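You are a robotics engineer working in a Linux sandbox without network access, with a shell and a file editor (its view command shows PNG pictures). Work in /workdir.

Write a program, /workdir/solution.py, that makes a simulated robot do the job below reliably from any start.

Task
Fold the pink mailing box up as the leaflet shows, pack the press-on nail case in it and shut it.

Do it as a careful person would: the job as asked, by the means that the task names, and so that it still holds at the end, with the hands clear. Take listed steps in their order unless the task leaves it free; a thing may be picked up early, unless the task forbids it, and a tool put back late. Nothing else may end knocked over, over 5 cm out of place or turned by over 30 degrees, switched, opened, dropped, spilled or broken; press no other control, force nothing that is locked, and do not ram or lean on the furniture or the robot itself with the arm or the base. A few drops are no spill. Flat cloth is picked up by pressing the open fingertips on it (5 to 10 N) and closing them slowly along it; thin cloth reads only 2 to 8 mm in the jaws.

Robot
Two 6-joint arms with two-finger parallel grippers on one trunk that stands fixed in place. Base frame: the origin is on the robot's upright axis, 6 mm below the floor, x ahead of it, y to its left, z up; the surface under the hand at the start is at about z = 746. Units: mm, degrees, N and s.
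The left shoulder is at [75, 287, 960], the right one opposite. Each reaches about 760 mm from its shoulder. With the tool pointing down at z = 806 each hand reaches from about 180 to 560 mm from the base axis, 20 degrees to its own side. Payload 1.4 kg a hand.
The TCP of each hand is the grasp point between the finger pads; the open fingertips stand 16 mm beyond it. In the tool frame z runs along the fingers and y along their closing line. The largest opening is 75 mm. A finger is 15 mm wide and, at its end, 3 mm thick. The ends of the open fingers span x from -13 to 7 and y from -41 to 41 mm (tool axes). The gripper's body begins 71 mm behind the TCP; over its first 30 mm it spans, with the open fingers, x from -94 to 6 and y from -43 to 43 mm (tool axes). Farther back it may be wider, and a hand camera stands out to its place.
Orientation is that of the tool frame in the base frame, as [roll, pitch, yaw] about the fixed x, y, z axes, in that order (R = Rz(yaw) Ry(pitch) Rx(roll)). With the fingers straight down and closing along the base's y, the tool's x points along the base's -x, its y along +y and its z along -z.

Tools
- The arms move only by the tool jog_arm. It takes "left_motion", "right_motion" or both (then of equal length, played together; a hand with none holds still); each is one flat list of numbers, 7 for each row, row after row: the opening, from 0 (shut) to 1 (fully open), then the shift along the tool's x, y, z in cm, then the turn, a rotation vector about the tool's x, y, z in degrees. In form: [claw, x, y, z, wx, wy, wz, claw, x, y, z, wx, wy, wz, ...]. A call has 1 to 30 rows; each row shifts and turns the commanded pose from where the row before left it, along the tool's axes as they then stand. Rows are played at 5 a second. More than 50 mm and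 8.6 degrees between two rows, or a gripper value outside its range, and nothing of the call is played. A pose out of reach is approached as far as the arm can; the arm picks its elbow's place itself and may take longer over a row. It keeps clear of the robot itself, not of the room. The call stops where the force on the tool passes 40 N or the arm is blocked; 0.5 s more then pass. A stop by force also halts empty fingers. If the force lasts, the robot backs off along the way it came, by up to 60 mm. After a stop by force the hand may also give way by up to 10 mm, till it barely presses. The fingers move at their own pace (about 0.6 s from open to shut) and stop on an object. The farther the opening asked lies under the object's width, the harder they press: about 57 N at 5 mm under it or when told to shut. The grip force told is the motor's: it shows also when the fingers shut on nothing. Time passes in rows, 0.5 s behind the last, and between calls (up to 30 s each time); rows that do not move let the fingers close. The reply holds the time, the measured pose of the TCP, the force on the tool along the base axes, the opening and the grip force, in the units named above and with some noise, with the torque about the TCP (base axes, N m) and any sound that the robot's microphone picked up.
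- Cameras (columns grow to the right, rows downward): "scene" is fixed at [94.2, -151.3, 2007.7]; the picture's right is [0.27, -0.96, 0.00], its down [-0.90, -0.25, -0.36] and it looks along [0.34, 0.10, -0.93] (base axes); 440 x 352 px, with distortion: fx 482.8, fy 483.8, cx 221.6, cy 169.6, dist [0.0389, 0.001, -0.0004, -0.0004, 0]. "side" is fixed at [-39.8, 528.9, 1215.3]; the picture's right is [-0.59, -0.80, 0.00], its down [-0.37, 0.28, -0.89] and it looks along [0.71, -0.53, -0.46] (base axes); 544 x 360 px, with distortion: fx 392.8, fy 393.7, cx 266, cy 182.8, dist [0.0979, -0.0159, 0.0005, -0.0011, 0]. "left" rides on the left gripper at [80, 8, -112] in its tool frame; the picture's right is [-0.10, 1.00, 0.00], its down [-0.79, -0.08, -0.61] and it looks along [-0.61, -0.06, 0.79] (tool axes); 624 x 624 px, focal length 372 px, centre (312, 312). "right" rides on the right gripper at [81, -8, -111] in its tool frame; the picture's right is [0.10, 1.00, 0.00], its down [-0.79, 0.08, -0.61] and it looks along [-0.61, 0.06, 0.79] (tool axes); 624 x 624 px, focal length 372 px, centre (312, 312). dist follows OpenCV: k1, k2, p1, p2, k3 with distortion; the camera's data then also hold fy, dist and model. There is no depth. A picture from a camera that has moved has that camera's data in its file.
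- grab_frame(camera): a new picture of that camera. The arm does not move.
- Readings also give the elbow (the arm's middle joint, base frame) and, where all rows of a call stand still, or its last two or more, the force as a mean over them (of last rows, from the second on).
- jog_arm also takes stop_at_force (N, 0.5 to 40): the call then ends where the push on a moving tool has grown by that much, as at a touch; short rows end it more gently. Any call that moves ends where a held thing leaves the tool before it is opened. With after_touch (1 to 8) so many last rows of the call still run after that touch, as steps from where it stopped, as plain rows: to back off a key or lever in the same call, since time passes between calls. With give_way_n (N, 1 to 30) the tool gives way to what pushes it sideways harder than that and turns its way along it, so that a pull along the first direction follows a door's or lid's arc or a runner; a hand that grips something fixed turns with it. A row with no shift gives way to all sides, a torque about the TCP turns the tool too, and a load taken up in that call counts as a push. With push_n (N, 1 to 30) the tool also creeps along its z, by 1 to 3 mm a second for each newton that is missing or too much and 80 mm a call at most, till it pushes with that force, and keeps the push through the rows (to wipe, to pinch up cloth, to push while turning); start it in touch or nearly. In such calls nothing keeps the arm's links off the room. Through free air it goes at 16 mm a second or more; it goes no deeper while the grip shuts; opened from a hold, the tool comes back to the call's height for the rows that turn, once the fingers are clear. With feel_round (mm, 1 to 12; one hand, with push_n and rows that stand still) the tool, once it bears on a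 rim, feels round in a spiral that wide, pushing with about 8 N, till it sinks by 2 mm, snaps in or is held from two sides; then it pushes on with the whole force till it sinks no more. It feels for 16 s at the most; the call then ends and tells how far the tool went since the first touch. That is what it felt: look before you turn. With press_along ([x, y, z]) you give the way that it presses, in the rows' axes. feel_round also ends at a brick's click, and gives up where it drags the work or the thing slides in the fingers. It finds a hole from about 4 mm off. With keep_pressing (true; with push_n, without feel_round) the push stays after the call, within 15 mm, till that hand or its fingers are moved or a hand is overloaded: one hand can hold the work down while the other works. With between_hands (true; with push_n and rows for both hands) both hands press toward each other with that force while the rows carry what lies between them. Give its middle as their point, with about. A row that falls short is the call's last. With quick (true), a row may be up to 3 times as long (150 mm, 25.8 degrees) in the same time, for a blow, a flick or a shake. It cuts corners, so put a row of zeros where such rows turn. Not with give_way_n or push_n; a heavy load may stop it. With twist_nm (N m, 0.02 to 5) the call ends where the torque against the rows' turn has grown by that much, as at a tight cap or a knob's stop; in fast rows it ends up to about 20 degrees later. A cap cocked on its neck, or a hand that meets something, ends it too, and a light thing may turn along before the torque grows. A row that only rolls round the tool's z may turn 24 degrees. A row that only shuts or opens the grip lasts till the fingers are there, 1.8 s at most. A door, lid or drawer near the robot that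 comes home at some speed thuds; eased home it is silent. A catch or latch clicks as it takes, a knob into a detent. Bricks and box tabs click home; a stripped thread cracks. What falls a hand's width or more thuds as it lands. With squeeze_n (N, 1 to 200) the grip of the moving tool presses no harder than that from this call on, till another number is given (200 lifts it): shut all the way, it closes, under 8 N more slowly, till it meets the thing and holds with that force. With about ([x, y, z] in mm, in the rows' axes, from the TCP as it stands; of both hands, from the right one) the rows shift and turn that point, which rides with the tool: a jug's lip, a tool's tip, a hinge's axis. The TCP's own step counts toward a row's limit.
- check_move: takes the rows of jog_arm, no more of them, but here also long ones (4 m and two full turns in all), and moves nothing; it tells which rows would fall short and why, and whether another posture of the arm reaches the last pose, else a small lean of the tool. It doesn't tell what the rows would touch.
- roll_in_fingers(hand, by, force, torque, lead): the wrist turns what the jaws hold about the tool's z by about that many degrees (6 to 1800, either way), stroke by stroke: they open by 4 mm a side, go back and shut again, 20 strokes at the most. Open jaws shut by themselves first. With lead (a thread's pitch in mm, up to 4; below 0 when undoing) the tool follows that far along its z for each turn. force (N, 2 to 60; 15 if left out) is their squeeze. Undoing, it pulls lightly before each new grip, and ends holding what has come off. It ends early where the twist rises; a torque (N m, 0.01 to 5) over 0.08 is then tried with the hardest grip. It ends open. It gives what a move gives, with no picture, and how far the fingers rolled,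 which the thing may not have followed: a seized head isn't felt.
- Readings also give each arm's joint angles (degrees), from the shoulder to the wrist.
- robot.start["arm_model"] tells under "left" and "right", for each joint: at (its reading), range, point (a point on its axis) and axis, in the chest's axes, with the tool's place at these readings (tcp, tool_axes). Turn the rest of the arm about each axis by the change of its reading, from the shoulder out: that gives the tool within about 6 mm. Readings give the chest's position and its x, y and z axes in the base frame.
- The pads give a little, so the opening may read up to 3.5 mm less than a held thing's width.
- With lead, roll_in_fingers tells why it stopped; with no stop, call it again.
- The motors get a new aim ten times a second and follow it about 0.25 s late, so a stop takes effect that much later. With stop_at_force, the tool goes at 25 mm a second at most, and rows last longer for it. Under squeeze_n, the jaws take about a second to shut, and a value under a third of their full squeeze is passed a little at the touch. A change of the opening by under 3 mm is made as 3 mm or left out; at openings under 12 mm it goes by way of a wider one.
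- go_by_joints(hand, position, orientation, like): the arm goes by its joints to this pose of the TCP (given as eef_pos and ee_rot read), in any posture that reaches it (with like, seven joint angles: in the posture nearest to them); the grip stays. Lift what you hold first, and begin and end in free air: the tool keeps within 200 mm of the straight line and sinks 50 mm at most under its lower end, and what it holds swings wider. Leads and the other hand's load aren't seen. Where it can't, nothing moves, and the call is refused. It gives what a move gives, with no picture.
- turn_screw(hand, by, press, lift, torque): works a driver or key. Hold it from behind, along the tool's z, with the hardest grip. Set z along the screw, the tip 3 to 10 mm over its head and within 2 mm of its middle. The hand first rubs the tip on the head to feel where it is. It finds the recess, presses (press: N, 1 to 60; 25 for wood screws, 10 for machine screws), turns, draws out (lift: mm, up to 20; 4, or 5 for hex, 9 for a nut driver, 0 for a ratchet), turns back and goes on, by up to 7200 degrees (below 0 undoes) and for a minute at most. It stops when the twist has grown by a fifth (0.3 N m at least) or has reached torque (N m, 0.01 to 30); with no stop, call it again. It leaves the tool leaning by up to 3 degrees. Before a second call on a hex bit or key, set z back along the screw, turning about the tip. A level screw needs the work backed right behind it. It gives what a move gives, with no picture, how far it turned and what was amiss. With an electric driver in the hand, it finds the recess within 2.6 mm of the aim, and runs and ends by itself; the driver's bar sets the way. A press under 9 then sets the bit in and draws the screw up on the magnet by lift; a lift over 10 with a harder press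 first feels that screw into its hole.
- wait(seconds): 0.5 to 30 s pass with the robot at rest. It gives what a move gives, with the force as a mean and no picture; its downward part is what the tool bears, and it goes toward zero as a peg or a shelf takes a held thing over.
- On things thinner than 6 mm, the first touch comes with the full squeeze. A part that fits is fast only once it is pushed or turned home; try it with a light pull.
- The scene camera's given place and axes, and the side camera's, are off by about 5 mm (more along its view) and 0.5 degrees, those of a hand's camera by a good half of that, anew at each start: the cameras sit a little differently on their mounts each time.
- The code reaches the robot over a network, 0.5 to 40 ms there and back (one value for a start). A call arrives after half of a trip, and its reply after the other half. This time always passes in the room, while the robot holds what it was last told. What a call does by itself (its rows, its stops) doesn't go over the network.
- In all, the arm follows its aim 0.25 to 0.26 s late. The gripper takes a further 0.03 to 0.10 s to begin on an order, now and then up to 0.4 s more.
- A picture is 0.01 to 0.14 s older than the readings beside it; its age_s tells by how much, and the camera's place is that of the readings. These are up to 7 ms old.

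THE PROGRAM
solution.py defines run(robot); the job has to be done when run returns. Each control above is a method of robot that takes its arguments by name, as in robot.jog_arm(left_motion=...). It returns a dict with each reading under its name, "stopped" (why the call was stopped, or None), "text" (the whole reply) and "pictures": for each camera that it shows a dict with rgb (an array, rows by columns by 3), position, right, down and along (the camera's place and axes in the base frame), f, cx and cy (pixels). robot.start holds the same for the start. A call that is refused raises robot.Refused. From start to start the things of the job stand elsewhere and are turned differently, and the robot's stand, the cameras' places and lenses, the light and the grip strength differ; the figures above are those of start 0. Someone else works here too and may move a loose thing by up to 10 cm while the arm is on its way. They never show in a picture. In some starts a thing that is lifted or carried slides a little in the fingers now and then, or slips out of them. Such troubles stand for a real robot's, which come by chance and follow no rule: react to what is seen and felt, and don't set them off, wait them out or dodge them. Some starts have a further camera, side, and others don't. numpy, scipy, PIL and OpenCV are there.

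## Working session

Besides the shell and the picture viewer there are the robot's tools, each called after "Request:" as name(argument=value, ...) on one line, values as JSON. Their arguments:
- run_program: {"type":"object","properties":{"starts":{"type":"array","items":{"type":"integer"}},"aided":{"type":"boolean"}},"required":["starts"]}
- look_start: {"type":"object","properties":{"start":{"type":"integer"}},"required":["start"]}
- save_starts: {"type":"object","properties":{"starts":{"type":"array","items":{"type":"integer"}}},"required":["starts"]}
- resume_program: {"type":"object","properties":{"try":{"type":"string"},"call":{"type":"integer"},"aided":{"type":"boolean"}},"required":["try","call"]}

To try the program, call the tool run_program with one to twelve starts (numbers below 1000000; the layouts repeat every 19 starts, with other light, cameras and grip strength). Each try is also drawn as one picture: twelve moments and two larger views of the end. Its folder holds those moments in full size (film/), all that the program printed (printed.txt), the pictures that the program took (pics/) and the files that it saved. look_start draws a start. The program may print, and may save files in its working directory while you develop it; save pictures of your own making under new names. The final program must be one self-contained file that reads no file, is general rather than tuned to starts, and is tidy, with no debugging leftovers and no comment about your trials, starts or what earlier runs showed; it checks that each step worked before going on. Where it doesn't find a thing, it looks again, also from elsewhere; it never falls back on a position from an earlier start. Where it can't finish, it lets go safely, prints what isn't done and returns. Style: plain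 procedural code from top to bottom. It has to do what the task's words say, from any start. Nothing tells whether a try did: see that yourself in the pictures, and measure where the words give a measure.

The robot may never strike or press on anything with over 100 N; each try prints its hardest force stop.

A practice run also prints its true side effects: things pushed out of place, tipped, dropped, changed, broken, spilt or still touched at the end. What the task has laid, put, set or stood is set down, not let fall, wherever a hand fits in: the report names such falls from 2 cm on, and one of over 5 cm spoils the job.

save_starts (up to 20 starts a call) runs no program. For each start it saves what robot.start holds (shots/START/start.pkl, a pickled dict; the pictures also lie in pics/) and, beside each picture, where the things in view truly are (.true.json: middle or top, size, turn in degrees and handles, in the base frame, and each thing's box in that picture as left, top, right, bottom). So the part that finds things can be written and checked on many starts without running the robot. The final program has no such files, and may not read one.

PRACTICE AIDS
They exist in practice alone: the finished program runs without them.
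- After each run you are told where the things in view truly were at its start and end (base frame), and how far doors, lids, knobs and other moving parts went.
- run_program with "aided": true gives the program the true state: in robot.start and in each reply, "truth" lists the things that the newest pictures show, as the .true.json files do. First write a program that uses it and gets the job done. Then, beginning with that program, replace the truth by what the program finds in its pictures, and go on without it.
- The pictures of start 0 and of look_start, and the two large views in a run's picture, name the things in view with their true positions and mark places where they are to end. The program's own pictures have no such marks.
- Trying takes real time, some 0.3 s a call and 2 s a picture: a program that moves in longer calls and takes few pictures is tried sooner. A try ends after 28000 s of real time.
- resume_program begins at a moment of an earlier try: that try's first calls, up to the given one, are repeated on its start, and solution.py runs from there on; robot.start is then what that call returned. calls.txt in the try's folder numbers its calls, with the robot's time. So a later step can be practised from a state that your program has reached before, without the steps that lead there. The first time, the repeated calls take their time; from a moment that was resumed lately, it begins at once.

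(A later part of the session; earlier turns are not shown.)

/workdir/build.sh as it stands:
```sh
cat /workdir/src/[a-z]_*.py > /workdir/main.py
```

View /workdir/tmp/a.png

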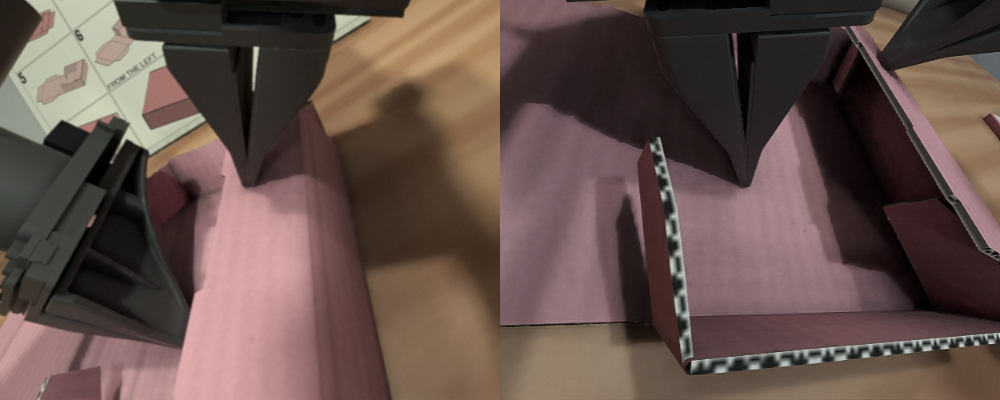

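```bash
cd /workdir && ls && wc -l src/*.py dev.py && cat src/a_base.py
```

```text
__pycache__
ak.py
bodyfit.py
build.sh
cal1.py
cal2.py
caps.pkl
col.py
colfit.py
colfit2.py
dev.py
ex.py
exp_ears.py
fing.py
fr.py
fr2.py
geo.py
kin.py
lg.py
lg2.py
lg3.py
lg4.py
lib.py
main.py
mont.py
pics
plan.py
rect.py
runs
scan.py
shots
solution.py
src
start0
steps.py
t1.py
t2.py
t3.py
t4.py
t5.py
t6.py
tmp
top.py
trk.py
v.py
  194 src/a_base.py
  307 src/b_see.py
  131 src/c_move.py
  209 src/e_steps.py
   50 dev.py
  891 total
"""Fold the pink mailing box, pack the press-on nail case in it and shut the lid.

Units are mm, degrees and N.  The box frame has its origin under the middle of the
box's base, x toward the right side, y toward the lid and z up.
"""
from types import SimpleNamespace

import cv2
import numpy as np
from scipy.spatial.transform import Rotation

S = SimpleNamespace()  # all that is known about the robot and the work
LEFT, RIGHT = HANDS = ('left', 'right')
OTHER = {LEFT: RIGHT, RIGHT: LEFT}


# ---------------------------------------------------------------- geometry

def vec(*values):
    return np.array(values, float)


def sin(a):
    return np.sin(np.radians(a))


def cos(a):
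    return np.cos(np.radians(a))


def atan2(y, x):
    return np.degrees(np.arctan2(y, x))


def wrap(a, period=360):
    return (a + period / 2) % period - period / 2


def norm(v):
    return np.linalg.norm(v, axis=-1)


def rx(a):
    return np.array([[1, 0, 0], [0, cos(a), -sin(a)], [0, sin(a), cos(a)]])


def ry(a):
    return np.array([[cos(a), 0, sin(a)], [0, 1, 0], [-sin(a), 0, cos(a)]])


def rz(a):
    return np.array([[cos(a), -sin(a), 0], [sin(a), cos(a), 0], [0, 0, 1]])


def rotation(turn):
    return Rotation.from_rotvec(np.radians(turn)).as_matrix()


def turn_of(R):
    return np.degrees(Rotation.from_matrix(R).as_rotvec())


def block(xs, ys, zs):
    return np.array([(x, y, z) for x in xs for y in ys for z in zs], float)


UP = vec(0, 0, 1)
ZERO = vec(0, 0, 0)
TIP = vec(0, 0, 16)  # between the fingertips, in the tool frame
DOWN = np.diag([-1., 1, -1])


def lean(out, a, fan=0, flip=1):
    """Tool closing along heading out, its body leant by a against out and by fan across it."""
    return rz(out) @ ry(-a) @ rx(fan) @ rz(90 * flip) @ DOWN


def stick(yaw, tilt=21):
    """Tool tilted toward its camera; at 21 degrees the tapered fingers stand upright."""
    return rz(yaw) @ ry(tilt) @ rz(180) @ DOWN


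# ---------------------------------------------------------------- the arms

SIDE = {LEFT: 1, RIGHT: -1}
LOW = vec(-148, -88, 2, -88, 2, -118)
HIGH = vec(173, 118, 175, 88, 178, 118)
PARKED = vec(0, 0, 95, 80, 90, 0)
STIFFNESS = vec(80, 80, 80, 10, 10, 10)  # N m a radian
STICTION = vec(.27, .85, .7, .55, .38, .42)  # degrees by which a joint trails its aim
FLANGE = np.array([[0, 0, 1], [0, 1, 0], [-1, 0, 0.]])
WRIST = vec(-44, 0, -166.3)
HAND_CORNERS = np.array([TIP, [90, 8, -125], [-90, 0, -80], [-45, 60, -90], [-45, -60, -90], WRIST])
TRUNK_X = 180  # no part of a hand may come nearer to the trunk


def chain(hand, q):
    """TCP, tool axes, and a point and an axis for each joint."""
    s = SIDE[hand]
    A = rz(-s * q[0])
    p1 = vec(60, 300 * s, 960)
    p2 = p1 + A @ [20, 0, 0]
    p3 = p2 + A @ ry(q[1]) @ [0, 0, 264]
    p4 = p3 + A @ ry(q[1] + q[2] - 90) @ [245, 0, 60]
    B = A @ ry(q[1] + q[2] + q[3] - 90)
    p5 = p4 + B @ [74, 0, 0]
    R = B @ rz(s * (q[4] - 90)) @ rx(-s * q[5]) @ FLANGE
    axes = [[0, 0, -s], A[:, 1], A[:, 1], A[:, 1], s * B[:, 2], -s * R[:, 2]]
    return p5 - R @ WRIST, R, np.array([p1, p2, p3, p4, p5, p5]), np.array(axes)


def solve(hand, p, R):
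    """Joint readings that truly bring the TCP to (p, R), and the margin (below 0: out of reach)."""
    s = SIDE[hand]
    error = S.x[ARM[hand]]
    W = p + R @ (WRIST - error[TOOL]) - error[MOUNT] - [60, 300 * s, 960]
    swing = atan2(W[..., 1], W[..., 0])
    M = R @ FLANGE.T
    c, n = cos(swing)[..., None], sin(swing)[..., None]
    M0, M1 = c * M[..., 0, :] + n * M[..., 1, :], c * M[..., 1, :] - n * M[..., 0, :]
    pitch = atan2(-M[..., 2, 0], M0[..., 0])
    yaw = np.degrees(np.arcsin(np.clip(M1[..., 0], -1, 1)))
    roll = atan2(-M1[..., 2], M1[..., 1])
    r, z = np.hypot(W[..., 0], W[..., 1]) - 20 - 74 * cos(pitch), W[..., 2] + 74 * sin(pitch)
    span, upper, fore = np.hypot(r, z), 264, 252.24
    elbow = np.degrees(np.arccos(np.clip((span ** 2 - upper ** 2 - fore ** 2) / (2 * upper * fore), -1, 1)))
    lift = atan2(r, z) - atan2(fore * sin(elbow), upper + fore * cos(elbow))
    q = np.stack([-s * swing, lift, elbow + 13.76, pitch - lift - elbow + 76.24, s * yaw + 90, -s * roll], -1)
    q = q - error[OFFSET] - sag(q) @ error[SAG]
    trunk = p[..., 0] + (R[..., 0, :] @ HAND_CORNERS.T).min(-1) - TRUNK_X
    return q, np.minimum(np.minimum(q - LOW, HIGH - q).min(-1), np.minimum((upper + fore - span) / 2, trunk / 3))


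def sag(q):
    """How far the hand's weight bends each of the three pitching joints, up to a factor each."""
    wrist = 130 * sin(q[..., 1] + q[..., 2] + q[..., 3])
    elbow = wrist + 252 * sin(q[..., 1] + q[..., 2] - 13.76)
    levers = np.stack([(elbow + 264 * sin(q[..., 1])) / 300, elbow / 300, wrist / 100], -1)
    return np.eye(6, 3, -1) * levers[..., None, :]


def true_pose(hand, q):
    error = S.x[ARM[hand]]
    p, R = chain(hand, q + error[OFFSET] + sag(q) @ error[SAG])[:2]
    return p + R @ error[TOOL] + error[MOUNT], R


def read_pose(hand):
    R = Rotation.from_euler('xyz', S.reply[hand + '_ee_rot'], degrees=True).as_matrix()
    return vec(*S.reply[hand + '_eef_pos']), R


def joints(hand):
    return np.delete(vec(*S.reply[hand + '_joint angles']), 2)


def width(hand):
    return S.reply[hand + '_gripper_width']


# ---------------------------------------------------------------- the estimate
# One Kalman filter (S.x, S.cov) holds the errors of both arms and the pose of the box.

OFFSET, MOUNT, TOOL, CAMERA, SAG = slice(0, 6), slice(6, 9), slice(9, 12), slice(12, 15), slice(15, 18)
ARM = {LEFT: slice(0, 18), RIGHT: slice(18, 36)}
BOX = slice(36, 40)  # x, y, z, yaw
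ARM_MEAN = np.r_[np.zeros(15), .5, .3, .8]
ARM_SPREAD = np.r_[1, 1, 1, 2.2, 2.5, 2.5, [4.5] * 3, [2] * 3, [.35] * 3, [.3] * 3]


def box():
    return S.x[BOX][:3].copy(), rz(S.x[BOX][3])


def loosen(mm, deg):
    """The box may have slid by about this much."""
    S.cov[BOX, BOX] += np.diag(vec(mm, mm, 0, deg) ** 2)


def apparent_motion(hand):
    """How the box seems to shift and turn in a hand's camera: per entry of S.x, and by chance."""
    q = joints(hand)
    p, R, points, axes = chain(hand, q)
    o = box()[0]

    def about(axes, points):
        return np.r_[np.radians(np.cross(axes, o - points)).T, axes.T]

    by_joints, by_camera, by_shift = about(axes, points), about(R.T, p + R @ TIP), np.eye(6, 3)
    G = np.zeros((6, len(S.x)))
    G[:, ARM[hand]] = -np.c_[by_joints, by_shift, by_shift @ R, by_camera, by_joints @ sag(q)]
    G[:, BOX] = np.eye(6)[:, [0, 1, 2, 5]]
    chance = np.c_[.8 * by_shift, .25 * by_camera]
    return G, chance @ chance.T
```

```bash
cd /workdir && cat src/b_see.py
```

```text
# ---------------------------------------------------------------- the card

def mirrored(outline):
    return [(-x, y) for x, y in outline[::-1]]


def whole(half):
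    return half + mirrored(half)


CARD = 3.0  # thickness
# name: parent, a point on the crease, the crease's axis, outline in the flat blank
PANELS = {
    'base': (None, None, None, whole([(86.5, -69), (86.5, 69)])),
    'front': ('base', (0, -69), (-1, 0), whole([(87.5, -112), (87.5, -69)])),
    'top': ('front', (0, -112), (-1, 0), whole([(84, -119), (84, -112)])),
    'inner': ('top', (0, -119), (-1, 0),
              whole([(29, -160), (31, -163), (64, -163), (66, -160), (81, -160), (83, -119)])),
    'back': ('base', (0, 69), (1, 0), whole([(86.5, 69), (86.5, 112)])),
    'lid': ('back', (0, 112), (1, 0), whole([(82.5, 112), (82.5, 240)])),
    'flap': ('lid', (0, 240), (1, 0), whole([(76.5, 240), (65.5, 275)])),
}
for sign, end, shape in ((1, 'R', list), (-1, 'L', mirrored)):
    PANELS['side' + end] = ('base', (sign * 86.5, 0), (0, -sign),
                            shape([(86.5, -65.7), (129.2, -65.7), (129.2, 65.7), (86.5, 65.7)]))
    PANELS['fear' + end] = ('side' + end, (0, -65.7), (-1, 0),
                            shape([(89, -65.7), (89, -122), (117, -122), (127, -101.5), (127, -65.7)]))
    PANELS['bear' + end] = ('side' + end, (0, 65.7), (1, 0),
                            shape([(89, 65.7), (127, 65.7), (127, 97), (117, 116.3), (89, 116.3)]))
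    PANELS['wing' + end] = ('lid', (sign * 82, 0), (0, -sign),
                            shape([(82.5, 118), (90.5, 120), (98, 126.3), (106, 136.5), (116.3, 155.5),
                                   (116.3, 219.7), (82.5, 233.3)]))
NAMES = list(PANELS)
SLOT = [(30, -64.2), (30, -60.5), (64.6, -60.5), (64.6, -64.2)]


def cut_edges():
    """Panel and end points of every edge that is not a crease."""
    edges = []
    for name, outline in [(n, PANELS[n][3]) for n in NAMES] + [('base', SLOT), ('base', mirrored(SLOT))]:
        creases = [(p, axis) for n, (parent, p, axis, _) in PANELS.items() if parent and name in (n, parent)]
        for ends in np.array(list(zip(outline, outline[1:] + outline[:1])), float):
            if not any(np.abs((ends - p) @ axis[::-1]).max() < 1 for p, axis in creases):
                edges.append((NAMES.index(name), *ends))
    return edges


def edge_samples():
    """Rows of panel, x, y and outward normal, every 3 mm along the cut edges."""
    rows = []
    for k, a, b in EDGES:
        count = max(1, int(norm(b - a) / 3))
        along = (b - a) / norm(b - a)
        rows += [(k, *(a + (b - a) * (i + .5) / count), along[1], -along[0]) for i in range(count)]
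    return np.array(rows)


EDGES = cut_edges()
SAMPLES = edge_samples()


def frames(angles, o=ZERO, B=np.eye(3)):
    """Rotations and shifts that take each panel from the flat blank to where it stands."""
    Rs, ts = [B], [o]
    for name in NAMES[1:]:
        parent, p, axis, _ = PANELS[name]
        k, p = NAMES.index(parent), vec(*p, CARD / 2)
        Q = rx(axis[0] * angles[name]) if axis[0] else ry(axis[1] * angles[name])
        ts.append(ts[k] + Rs[k] @ (p - Q @ p))
        Rs.append(Rs[k] @ Q)
    return np.array(Rs), np.array(ts)


def place(F, k, points):
    return (F[0][k] @ points[..., None])[..., 0] + F[1][k]


def on_panel(name, point, **angles):
    """Where a point of the flat blank now is in the box frame, or would be at these angles."""
    return place(frames({**S.angle, **angles}), NAMES.index(name), vec(*point))


# ---------------------------------------------------------------- cameras

def project(cam, P):
    d = P - cam['position']
    z = np.maximum(d @ cam['along'], 1)
    x, y = d @ cam['right'] / z, d @ cam['down'] / z
    stretch = distortion(cam, x * x + y * y)
    return np.stack([x * stretch * cam['f'] + cam['cx'], y * stretch * cam.get('fy', cam['f']) + cam['cy']], -1)


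def distortion(cam, r2):
    return 1 + cam['dist'][0] * r2 + cam['dist'][1] * r2 * r2 if 'dist' in cam else 1


def sample(image, uv):
    uv = (uv - .5).astype(np.float32)
    return cv2.remap(image, uv[..., 0], uv[..., 1], cv2.INTER_LINEAR, borderMode=cv2.BORDER_REPLICATE)


def log_colours(cam):
    return np.log(cv2.GaussianBlur(cam['rgb'].astype(np.float32), (0, 0), .7) + 12)


def pinkness(cam):
    """High on the card, about zero on wood and greys, and blind to shade."""
    return log_colours(cam) @ np.float32([1, -2.3, 1.3])


def camera_shift(cam, p, R, opening):
    """How far a hand's camera sits from its given place, from the outline of the fingertips."""
    light = log_colours(cam).mean(-1)
    slopes, offsets = [], []
    for s in (1, -1):
        corners = ((6, 5.2, 0), (6, 2.5, 16), (6, 0, 16), (-6, 0, 16), (-24, 0, -3.6))
        corners = p + np.array([(x, s * (opening / 2 + .7 + t), z) for x, t, z in corners]) @ R.T
        U = project(cam, corners)
        uv, across = [], []
        for a, b, count in zip(U, U[1:], (10, 6, 12, 10)):
            uv += [a + (b - a) * (i + .5) / count for i in range(count)]
            across += [(b - a)[::-1] * [1, -1] / norm(b - a)] * count
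        uv, across = np.array(uv), np.array(across) * np.sign(-across[12][1])
        best = np.zeros(2)
        for span, step, gap, contrast in ((28, 1, 2, .6), (1.5, .125, 1, 2)):
            steps = np.arange(-span, span + .01, step)
            tries = best + np.stack(np.meshgrid(steps, steps), -1).reshape(-1, 1, 2)
            edge = sample(light, uv + tries + gap * across) - sample(light, uv + tries - gap * across)
            score = np.tanh(edge / contrast).mean(1)
            if gap > 1 and score.max() < .6:
                return None
            best = tries[score.argmax(), 0]
        slopes += list((project(cam, corners[1] - R.T) - project(cam, corners[1])).T)
        offsets += list(best)
    shift = np.linalg.lstsq(np.array(slopes), np.array(offsets), rcond=None)[0]
    return shift if np.abs(np.array(slopes) @ shift - offsets).max() < 1.5 else None


def picture(name):
    """A new picture; a hand's camera is put where it truly is."""
    shot = S.robot.grab_frame(camera=name)['pictures'][name]
    cam = {key: np.array(value) if isinstance(value, (list, tuple)) else value for key, value in shot.items()}
    if name in HANDS:
        p, R = read_pose(name)
        shifts = S.shifts[name]
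        if width(name) > 40 and len(shifts) < 5:
            shift = camera_shift(cam, p, R, width(name))
            if shift is not None:
                shifts.append(shift)
        local = R.T @ (cam['position'] - p) + (np.median(shifts, 0) if shifts else 0)
        p, Q = true_pose(name, joints(name))
        mount = Q @ rotation(S.x[ARM[name]][CAMERA])
        cam['position'] = p + Q @ TIP + mount @ (local - TIP)
        for key in ('right', 'down', 'along'):
            cam[key] = mount @ R.T @ cam[key]
    return cam


def hand_hulls(hand):
    """Convex pieces of a hand, in the base frame."""
    rings = (((-6, 6), 2.5, 16), ((-28, 6), 7, -8), ((-65, 6), 23, -46), ((-94, 7), 24, -52), ((-94, 7), 24, -71))
    hulls = [block((-94, 8), (-45, 45), (-66, -95)), block((-80, -8), (-36, 36), (-95, -200))]
    for s in (1, -1):
        finger = [block(xs, s * (width(hand) / 2 + vec(0, thick)), [z]) for xs, thick, z in rings]
        hulls += [np.r_[a, b] for a, b in zip(finger, finger[1:])]
    p, R = true_pose(hand, joints(hand))
    return [p + hull @ R.T for hull in hulls]


def covered(cam, hulls, grow):
    mask = np.zeros(cam['rgb'].shape[:2], np.uint8)
    for hull in hulls:
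        hull = hull[(hull - cam['position']) @ cam['along'] > 5]
        if len(hull) > 2:
            cv2.fillConvexPoly(mask, cv2.convexHull(project(cam, hull).clip(-3000, 3000).astype(np.int32)), 1)
    return cv2.dilate(mask, np.ones((2 * grow + 1,) * 2, np.uint8)).astype(np.float32)


def render(cam, F):
    """Where the camera should see pink: the panels' faces, but not their cut edges or the slots."""
    eye, (rows, cols) = cam['position'], cam['rgb'].shape[:2]
    faces = [(0, np.c_[slot, [CARD + .2] * 4], 0) for slot in (SLOT, mirrored(SLOT))]
    for k, name in enumerate(NAMES):
        outline = PANELS[name][3]
        near = CARD * (F[0][k][:, 2] @ (eye - F[1][k]) > CARD / 2)
        faces.append((k, np.c_[outline, [near] * len(outline)], 1))
    for k, a, b in EDGES:
        if ((F[0][k].T @ (eye - F[1][k]))[:2] - a) @ [b[1] - a[1], a[0] - b[0]] > 0:
            faces.append((k, np.c_[[a, b, b, a], [0, 0, CARD, CARD]], 0))
    pink, nearness = np.zeros((rows, cols), np.float32), np.zeros((rows, cols), np.float32)
    for k, corners, colour in faces:
        P = place(F, k, corners)
        normal = np.cross(P[1] - P[0], P[2] - P[0])
        plane = np.array([cam['right'], cam['down'], cam['along']]) @ normal / (normal @ (P[0] - eye) + 1e-9)
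        depth, kept = (P - eye) @ cam['along'] - 20, []
        for i in range(len(P)):
            if depth[i - 1] * depth[i] < 0:
                kept.append(P[i] + (P[i - 1] - P[i]) * depth[i] / (depth[i] - depth[i - 1]))
            if depth[i] > 0:
                kept.append(P[i])
        if len(kept) < 3:
            continue
        inside = np.zeros((rows, cols), np.uint8)
        cv2.fillPoly(inside, [np.rint((project(cam, np.array(kept)) - .5) * 8).astype(np.int32)], 1, shift=3)
        x, y, w, h = cv2.boundingRect(inside)
        v, u = np.ogrid[y:y + h, x:x + w]
        here = plane[0] * (u - cam['cx']) / cam['f'] + plane[1] * (v - cam['cy']) / cam['f'] + plane[2]
        here = here.clip(1 / (depth.max() + 20), 1 / (max(depth.min(), 0) + 20))
        shows = (inside[y:y + h, x:x + w] > 0) & (here > nearness[y:y + h, x:x + w])
        pink[y:y + h, x:x + w][shows] = colour
        nearness[y:y + h, x:x + w][shows] = here[shows]
    return pink


def expected_edges(cam, F, hidden):
    """Points where pink should end in the picture: panel, place on it, pixel, and the way out of the pink."""
    k, out = SAMPLES[:, 0].astype(int), np.c_[SAMPLES[:, 3:5], np.zeros(len(SAMPLES))]
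    eye = ((cam['position'] - F[1])[:, None] @ F[0])[k, 0]
    near = np.c_[SAMPLES[:, 1:3], CARD * (eye[:, 2] > CARD / 2)]
    far = near * [1, 1, -1] + CARD * UP
    cut_shows = ((eye - near) * out).sum(1) > 0
    out = out + (far - near) * cut_shows[:, None]
    k, points, out = np.r_[k, k[cut_shows]], np.r_[near, far[cut_shows]], np.r_[out, -out[cut_shows]]
    uv = project(cam, place(F, k, points))
    across = (project(cam, place(F, k, points + np.cross(UP, out))) - uv)[:, ::-1] * [1, -1]
    across *= (np.sign((across * (project(cam, place(F, k, points + out)) - uv)).sum(1)) / (norm(across) + 1e-9))[:, None]
    both = uv[:, None] + vec(-3, 3)[:, None] * across[:, None]
    pink = sample(render(cam, F), both)
    keep = ((pink[:, 0] > .7) & (pink[:, 1] < .3) & (sample(hidden, both).max(1) == 0)
            & (uv > 5).all(1) & (uv < vec(*hidden.shape[::-1]) - 5).all(1))
    return k[keep], points[keep], uv[keep], across[keep]


def fit_outline(cam, hidden, angles, free, prior):
    """Shift, turn and change of the free creases that best lay the card's outline on the picture."""
    pink, (o, B), weight = pinkness(cam), box(), np.linalg.inv(prior)
    random = np.random.default_rng(0)

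    def pose(x):
        moved = {name: angles[name] + change for name, change in zip(free, x[6:])}
        return frames({**angles, **moved}, o + x[:3], rotation(x[3:6]) @ B)

    x = np.zeros(len(prior))
    for reach in (70, 25, 8, 4, 3):  # pixels searched on either side of each point
        k, points, uv, across = expected_edges(cam, pose(x), hidden)
        if len(k) < 12:
            return None
        steps = np.arange(-reach - 1, reach + 2.)
        lines = uv[:, None] + np.arange(-reach - 3, reach + 4.)[:, None] * across[:, None]
        p = sample(pink, lines)
        drop = (p[:, :-4] + p[:, 1:-3] - p[:, 3:-1] - p[:, 4:]) / 2 * (sample(hidden, lines)[:, 2:-2] == 0)
        J = np.array([((project(cam, place(pose(x + .01 * e), k, points)) - uv) * across).sum(1) / .01
                      for e in np.eye(len(x))]).T
        each = np.arange(len(k))
        if reach > 10:  # a random search that narrows down
            strength = np.clip((drop - .04) / .12, 0, 1).astype(np.float32)
            tries = random.multivariate_normal(0 * x, prior * (reach / 70) ** 2, 3000)
            for blur in (6, 4, 3, 2, 1.5):
                field = cv2.dilate(strength, np.ones((1, 2 * int(blur / 2) + 1), np.uint8))
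                field = cv2.GaussianBlur(field, (0, 1), blur / 2, sigmaY=.01)
                field[:, [0, -1]] = 0
                score = field[each, (np.rint(tries @ J.T).astype(int) + reach + 1).clip(0, 2 * reach + 2)].sum(1)
                best = tries[np.argsort(1.5 * ((x + tries) @ weight * (x + tries)).sum(1) - score)[:40]]
                spread = np.linalg.inv(J.T @ J * len(x) / len(J) / blur ** 2 + 4 * weight)
                tries = np.r_[best, np.repeat(best, 35, 0) + random.multivariate_normal(0 * x, spread, 1400)]
            x = x + best[0]
            continue
        i = (np.minimum(drop, .3) * (1 - .5 * (steps / reach) ** 2) + .05 * drop)[:, 1:-1].argmax(1) + 1
        before, peak, after = drop[each, i - 1], drop[each, i], drop[each, i + 1]
        found = steps[i] + np.clip(.5 * (before - after) / np.minimum(before - 2 * peak + after, -1e-6), -.5, .5)
        trust, change = np.clip((peak - .04) / .1, 0, 1), 0 * x
        for scale in reach / vec(2, 3, 4, 5):
            w = .2 * trust / (1 + ((J @ change - found) / max(scale, .8)) ** 2) ** 2 / max(1, reach / 4) ** 2
            cov = np.linalg.inv(J.T @ (J * w[:, None]) + weight)
            change = cov @ (J.T @ (w * found) - weight @ x)
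        x = x + change
    good = (np.abs(J @ change - found) < 2) & (trust > .3)
    return SimpleNamespace(x=x, cov=cov, share=good.mean(), count=good.sum(),
                           score=good.sum() - .5 * (~good).sum() - x[:6] @ weight[:6, :6] @ x[:6],
                           angles={name: angles[name] + change for name, change in zip(free, x[6:])})


def look(hand, guesses=({},)):
    """Update the estimate from a hand's camera.  Each guess names creases that may have moved."""
    cam = picture(hand)
    hidden = covered(cam, hand_hulls(LEFT) + hand_hulls(RIGHT) + S.cargo, 5)
    G, chance = apparent_motion(hand)
    free = [name for name in NAMES[1:] if name in guesses[0] or abs(S.angle[name]) > 5]
    prior = np.diag([0.] * 6 + [8 ** 2 if name in guesses[0] else 2.5 ** 2 for name in free])
    for slide in (0, 15):
        loosen(slide, slide / 3)
        prior[:6, :6] = seen = G @ S.cov @ G.T + chance
        fits = [fit_outline(cam, hidden, {**S.angle, **guess}, free, prior) for guess in guesses]
        fit = max(filter(None, fits), key=lambda f: f.score, default=None)
        if fit and fit.share > .68:
            break
    S.dev.looked(hand, cam, hidden, fit)  #dev
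    if fit is None or fit.share < .5 or fit.count < 30:
        return False
    gain = S.cov @ G.T @ np.linalg.inv(seen)
    S.x = S.x + gain @ fit.x[:6]
    S.cov = S.cov - gain @ (seen - fit.cov[:6, :6]) @ gain.T
    S.cov[ARM[hand], ARM[hand]] += np.diag((.02 * ARM_SPREAD) ** 2)
    S.angle.update(fit.angles)
    return True
```

```bash
cd /workdir && cat src/c_move.py src/e_steps.py
```

```text
# ---------------------------------------------------------------- moving
# Moves are queued as joint positions.  S.q is where the joints are meant to come to rest; the aim
# that is sent lies beyond it, by the joints' stiction and by their give under the wanted force.

def reset_aim(hand):
    """Make the arm's aim its present pose, so that the next rows start from a known one."""
    S.aim[hand], S.q[hand] = read_pose(hand), joints(hand)
    S.heading[hand], S.force[hand] = np.zeros(6), ZERO
    try:
        S.reply = S.robot.go_by_joints(hand=hand, position=S.reply[hand + '_eef_pos'],
                                       orientation=S.reply[hand + '_ee_rot'], like=S.reply[hand + '_joint angles'])
    except S.robot.Refused:
        pass


def between(a, b, point, count):
    """Poses from a to b along which a point of the tool goes straight."""
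    start, end, turn = a[0] + a[1] @ point, b[0] + b[1] @ point, turn_of(a[1].T @ b[1])
    turned = [(t, a[1] @ rotation(turn * t)) for t in np.arange(1, count + 1) / count]
    return [(start + (end - start) * t - R @ point, R) for t, R in turned]


def rows_needed(a, b, point, mm, deg):
    return int(max(norm(b[0] - a[0] + (b[1] - a[1]) @ point) / mm, norm(turn_of(a[1].T @ b[1])) / deg)) + 1


def play(hand, squeeze=None):
    """Send the queued rows.  False if the arm was stopped or fell short."""
    rows, (queued, S.queue) = [], (S.queue, [])
    for q, opening in queued:
        pose = chain(hand, q)[:2]
        for p, R in between(S.aim[hand], pose, ZERO, rows_needed(S.aim[hand], pose, ZERO, 48, 8.3)):
            p0, R0 = S.aim[hand]
            rows.append([np.clip(opening / 75, 0, 1), *(R0.T @ (p - p0) / 10), *turn_of(R0.T @ R)])
            S.aim[hand] = p, R
    options = {'squeeze_n': squeeze} if squeeze else {}
    for i in range(0, len(rows), 30):
        S.reply = S.robot.jog_arm(**{hand + '_motion': np.ravel(rows[i:i + 30]).tolist()}, **options)
        if S.reply['stopped'] or any('out of reach' in key for key in S.reply):
            print('  !', S.robot.n, hand, (S.reply['stopped'] or '')[:90], [S.reply[k] for k in S.reply if 'out of reach' in k])  #dev
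            reset_aim(hand)
            return False
    return True


def queue(hand, q, force=ZERO, point=TIP):
    p, R, points, axes = chain(hand, q)
    S.heading[hand] = np.clip(S.heading[hand] + (q - S.q[hand]) / .15, -1, 1)
    S.q[hand], S.force[hand] = q, force
    give = np.degrees(np.cross(axes, (p + R @ point - points) / 1000) @ force / STIFFNESS)
    S.queue.append((q + STICTION * S.heading[hand] + give, S.opening[hand]))


def path(hand, p=None, R=None, opening=None, force=ZERO, point=TIP, mm=30, deg=7, rows=None, wait=0):
    """Queue a straight move of a point of the tool; p, R and force are in the box frame."""
    (o, B), start = box(), true_pose(hand, S.q[hand])
    R = start[1] if R is None else B @ R
    end = (start[0] + start[1] @ point if p is None else o + B @ p) - R @ point, R
    if opening is not None:
        S.opening[hand] = opening
    poses = between(start, end, point, rows or rows_needed(start, end, point, mm, deg))
    before, after = S.force[hand], B @ force
    for i, pose in enumerate(poses + poses[-1:] * wait):
        q = solve(hand, *pose)[0].clip(LOW, HIGH)
        if solve(hand, *pose)[1] < 0 and i == len(poses) - 1: print('  unreachable', S.robot.n, hand[0], '%.0f' % solve(hand, *pose)[1])  #dev
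        queue(hand, q, before + (after - before) * min(1, (i + 1) / len(poses)), point)


def go(hand, *args, squeeze=None, **options):
    path(hand, *args, **options)
    return play(hand, squeeze)


def at(hand, point=TIP):
    """Where a point of the tool is now, in the box frame."""
    (o, B), (p, R) = box(), true_pose(hand, joints(hand))
    return B.T @ (p + R @ point - o)


def swing(hand, q):
    for step in np.linspace(S.q[hand], q, int(np.abs(q - S.q[hand]).max() / 6) + 2)[1:]:
        queue(hand, step)


def column(hand, q):
    """Joint positions from q straight up to the travelling height."""
    steps = [q]
    while len(steps) < 14:
        p, R = true_pose(hand, steps[-1])
        if (p + R @ TIP - box()[0])[2] > S.height:
            break
        q, margin = solve(hand, p + 25 * UP, R)
        steps.append(q if margin > 2 else steps[-1] - [0, 4, 0, 0, 0, 0])
    return steps


def travel(hand, p, R, opening, point=TIP):
    """Go over the top to a pose in the box frame."""
    o, B = box()
    for q in column(hand, S.q[hand])[1:]:
        queue(hand, q)
    S.opening[hand] = opening
    for q in column(hand, solve(hand, o + B @ (p - R @ point), B @ R)[0].clip(LOW, HIGH))[::-1]:
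        swing(hand, q)
    return play(hand)


def park(hand):
    if np.abs(S.q[hand] - PARKED).max() > 1:
        for q in column(hand, S.q[hand])[1:]:
            queue(hand, q)
        swing(hand, PARKED)
        play(hand)


def rate(ways, o, B):
    """How well each way (hand, choice, cost, fingertip poses) is reached with the box at (o, B)."""
    scores = []
    for hand, _, cost, poses in ways:
        P, Rs = np.array([p - R @ TIP for p, R in poses]), np.array([R for _, R in poses])
        margin = solve(hand, o[..., None, :] + P @ np.swapaxes(B, -1, -2), B[..., None, :, :] @ Rs)[1].min(-1)
        scores.append(np.minimum(margin, 12) + margin / 20 - cost)
    return np.array(scores)


def best_way(ways):
    scores = rate(ways, *box())
    if scores.max() < 7: print('  low score %.0f' % scores.max())  #dev
    return ways[scores.argmax()][:2]


# ---------------------------------------------------------------- folding

# Panels that are raised from the table: a point on the crease, heading of the free edge, width
FLAPS = {'sideL': ((-86.5, 0), 180, 43), 'sideR': ((86.5, 0), 0, 43), 'inner': ((0, -119), -90, 41),
         'wingL': ((-82, 190), 180, 34), 'wingR': ((82, 190), 0, 34), 'flap': ((0, 240), 90, 35)}
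FANS = (0, 10, -10, 20, -20, 30, -30)
PIN = vec(0, 0, -22)  # the force that holds the card on the table


def springback(angle):
    """Where a crease comes to rest after it was bent this far."""
    return max(0, .57 * angle - 4)


def survey(hand):
    """Look the blank over from several sides, which shows the arm's errors."""
    park(OTHER[hand])
    views = [(vec(0, y, 0) - (R @ vec(-.35, 0, .94)) * 230 - R @ vec(80, 0, -128), R)
             for y in (-60, 60, 160) for yaw in range(0, 360, 30) for tilt in (-20, 15) for fan in (-25, 0, 25)
             for R in [rz(yaw) @ ry(tilt) @ rx(fan) @ DOWN]]
    o, B = box()
    far = B.T @ o * [1, 0, 0] / abs((B.T @ o)[0])
    views = [(p, R, *solve(hand, o + B @ (p - R @ TIP), B @ R)) for p, R in views
             if (p @ far + HAND_CORNERS @ R.T @ far).max() < 150]
    views = [view for view in views if view[3] > 8]
    done = [PARKED]
    for _ in range(5):
        p, R, q, _ = max(views, key=lambda view: norm((view[2] - done) * [1, 1, 1, 1, 1, .5]).min())
        done.append(q)
        travel(hand, p, R, 75)
        look(hand)


def fold_ways(name, hands=HANDS):
    p, out, _ = FLAPS[name]
    return [(hand, (fan, flip), abs(fan) / 6, [(vec(*p, CARD), lean(out, a, fan, flip)) for a in (-4, 20, 42)])
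            for hand in hands for fan in FANS for flip in (1, -1)]


def fold(name, goal, most):
    """Bend a flap, by at most `most`, until it stands at `goal` by itself.

    One fingertip pins the card inside the crease; the other takes the flap's edge and rocks up with it.
    """
    hand, (fan, flip) = best_way(fold_ways(name))
    p, out, span = FLAPS[name]
    crease, outward = vec(*p, CARD), vec(cos(out), sin(out), 0)
    upright = lean(out, 0, fan, flip)

    def tool(a):
        return lean(out, a, fan, flip)

    def toe(opening):
        return vec(-6 * np.sign(upright[2, 0]) * bool(fan), -np.sign(upright[:, 1] @ outward) * opening / 2, 16)

    def pin(inside, opening):
        path(hand, crease - inside * outward + 50 * UP, upright, opening, point=toe(opening), wait=2)
        path(hand, crease - inside * outward + 2 * UP, point=toe(opening), mm=12, wait=2)
        go(hand, crease - inside * outward - UP, force=PIN, point=toe(opening), rows=3)

    def rock(a, expected, opening, squeeze=None, wait=0):
        go(hand, at(hand, toe(width(hand))), tool(a), opening, PIN, toe(expected), deg=3, wait=wait, squeeze=squeeze)
        S.dev.add('%.0f:%.0f/%.0f' % (a, S.dev.angles()[name], width(hand)) + ('(%.0f,%.0f,%.0f)' % tuple(S.dev.angles()[k] for k in ('fear' + name[-1], 'bear' + name[-1], 'front')) if name[0] == 's' and S.dev.angles()[name] > 120 else ''))  #dev
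        return width(hand)

    def outer_load():
        lever = read_pose(hand)[1] @ toe(width(hand)) / 1000
        torque = S.reply[hand + '_torque'] - np.cross(lever, S.reply[hand + '_wrist_force'])
        return torque @ box()[1] @ np.cross(outward, UP) * 1000 / width(hand)

    park(OTHER[hand])
    travel(hand, crease + 55 * UP, upright, 75)
    guesses, margin = [S.angle[name]], 2
    for _ in range(14):
        look(hand, [{name: guess} for guess in guesses])
        angle = S.angle[name]
        S.dev.flush('  %s %s fan%d est %.0f true %.0f' % (name, hand[0], fan, angle, S.dev.angles()[name]))  #dev
        if angle >= goal:
            break
        if angle < 35:  # pinch the flap from crease to edge and rock it up
            gap, a = span * cos(angle) + 1, 0
            pin(margin, gap + 8)
            S.dev.add(str((at(hand, toe(width(hand))) - crease) @ np.c_[outward, UP]))  #dev
            while angle < 8 and a > -8 and outer_load() < 4:
                a -= 1 if a else 2
                rock(a, width(hand), None)
            S.dev.add('L%.0f' % outer_load())  #dev
            gripped = rock(a, rock(a, gap, 0, 7, 3), 0, 14, 3)
            margin = np.clip(margin + .6 * (gap - 1 - gripped), -1, 5)
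            if rock(15, gripped - 1, 0) > gap - 11:
                rock(42, width(hand) - 2, 0)
            go(hand, at(hand, toe(width(hand))), None, span + 13, -3 * UP, toe(span + 13), rows=3, wait=2)
            guesses = [angle, springback(angle + 45)]
        else:  # pin farther in and close the fingers, which lays the flap over
            inside = min(span + 10 if most > 165 else 36, 69 - span * cos(angle))
            pin(inside, 75)
            gap = inside + span * cos(angle)
            for a in (-1, 8, 16, 24, 35):
                gap = rock(a, gap - 4, inside * cos(a) - 3, 8, 3 if a < 0 else 1)
            radius = min(span - 6, inside * sin(35) + 2)
            for bend in [b for b in (135, 150, 163) if b < most - 5] + [most]:
                reach = vec(inside + radius * cos(bend) + 1.5 * sin(bend), radius * sin(bend) - 1.5 * cos(bend) - 1.5)
                rock(min(35, atan2(reach[1], reach[0])), norm(reach), norm(reach) - 2, 11, 2)
            go(hand, at(hand, toe(width(hand))), tool(30), 75, -4 * UP, toe(75), rows=6, wait=1)
            guesses = [angle, (angle + springback(most)) / 2, springback(most)]
        path(hand, at(hand) + 35 * UP)
        go(hand, crease + 55 * UP, upright, 75)
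        loosen(5, 2)
    return S.angle[name] >= goal


def drag(name, x, y, yaw):
    """Take the box by a raised side and slide it."""
    p, out, _ = FLAPS[name]
    for _ in range(4):
        o, B = box()
        turn, shift = wrap(yaw - S.x[BOX][3]), vec(x - o[0], y - o[1], 0)
        if abs(turn) < 4 and norm(shift) < 12:
            return True
        along = vec(cos(out), sin(out), 0) * cos(S.angle[name]) + UP * sin(S.angle[name])
        grip = vec(*p, CARD / 2) + 20 * along
        parts = np.linspace(0, 1, int(max(abs(turn) / 4, norm(shift) / 12)) + 2)
        tools = [(fan, lean(out, S.angle[name] - 90, fan, flip)) for fan in FANS for flip in (1, -1)]
        ways = [(hand, R, abs(fan) / 6, [(grip, R)]) for hand in HANDS for fan, R in tools]
        scores = rate(ways, o + parts[:, None] * shift, np.array([rz(turn * t) @ B for t in parts]))
        scores = np.minimum.accumulate(scores, 1)
        best = ((scores > 2).sum(1) + scores[:, -1].clip(0) / 20).argmax()
        hand, R = ways[best][:2]
        park(OTHER[hand])
        travel(hand, grip + 60 * along, R, 36)
        look(hand)
        go(hand, grip, mm=15)
        go(hand, opening=0, wait=4, squeeze=25)
        for _ in range((scores[best] > 2).sum() - 1):
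            S.x[BOX] += np.r_[shift, turn] * parts[1]
            path(hand, grip + 3 * UP, R, rows=1)
        go(hand, grip, R, wait=2)
        go(hand, opening=36, wait=3)
        go(hand, grip + 60 * along)
        loosen(8, 5)
        look(hand)
        S.dev.state('dragged')  #dev
    return False


def stick_ways(hand, points, yaws):
    return [(hand, stick(yaw, tilt), .3 * i + abs(tilt - 21) / 5, [(vec(*p), stick(yaw, tilt)) for p in points])
            for i, yaw in enumerate(yaws) for tilt in (21, 30)]


def hold(hand, p, R, opening):
    """Press the fingertips on the card and keep them there."""
    travel(hand, p + 55 * UP, R, opening)
    look(hand)
    path(hand, p + UP, mm=12, wait=1)
    go(hand, p - UP, force=PIN, rows=3)
    go(hand, at(hand), force=PIN, rows=1)
    print('  hold', at(hand) - p)  #dev


def hold_ways(end):
    return stick_ways(LEFT if end > 0 else RIGHT, [(0, end * 95, CARD)], [end * yaw for yaw in (90, 120, 150, 180)])


def ear_ways(side, end):
    points = [(side * 125, end * 110, 25), (side * 60, end * 70, 30), (side * 70, end * 38, 25)]
    return stick_ways(LEFT if end > 0 else RIGHT, points, [end * yaw for yaw in (90, 60, 120, 150, 180)])


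def fold_ear(side, end):
    """Sweep an ear round its crease with the shut fingers, while the other hand holds the box."""
    name = ('bear' if end > 0 else 'fear') + ('R' if side > 0 else 'L')
    hand, R = best_way(ear_ways(side, end))

    def behind(a, gap=8):
        along = np.interp(a, (50, 100), (110, 100))
        return on_panel(name, (side * 108, end * along, -gap), **{name: a}) * [1, 1, 0] + 23 * UP

    for _ in range(3):
        start = max(0, S.angle[name] - 10)
        travel(hand, behind(start, 28) + 50 * UP, R, 0)
        look(hand)
        path(hand, behind(start, 28), mm=15)
        for a in np.linspace(start, 148, 19):
            path(hand, behind(a), force=1.5 * (behind(a, 7) - behind(a)), mm=8)
        go(hand, force=1.5 * (behind(a, 7) - behind(a)), wait=1)
        S.dev.add('max %.0f side %.0f' % (S.dev.angles()[name], S.dev.angles()['side' + name[-1]]))  #dev
        path(hand, behind(120), rows=2)
        path(hand, behind(120) + 60 * UP)
        go(hand, vec(side * 20, end * 50, 95))
        loosen(1.5, .7)
        look(hand, [{name: guess} for guess in (0, 25, 50, 70, 85)])
        S.dev.flush('  %s est %.0f true %.0f' % (name, S.angle[name], S.dev.angles()[name]))  #dev
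        if S.angle[name] > 65:
            return True
    return False


def fold_ears():
    for end in (1, -1):
        holder, R = best_way(hold_ways(-end))
        park(OTHER[holder])
        hold(holder, vec(0, -end * 95, CARD), R, 75)
        for side in (-1, 1):
            fold_ear(side, end)
        park(OTHER[holder])
        park(holder)
```

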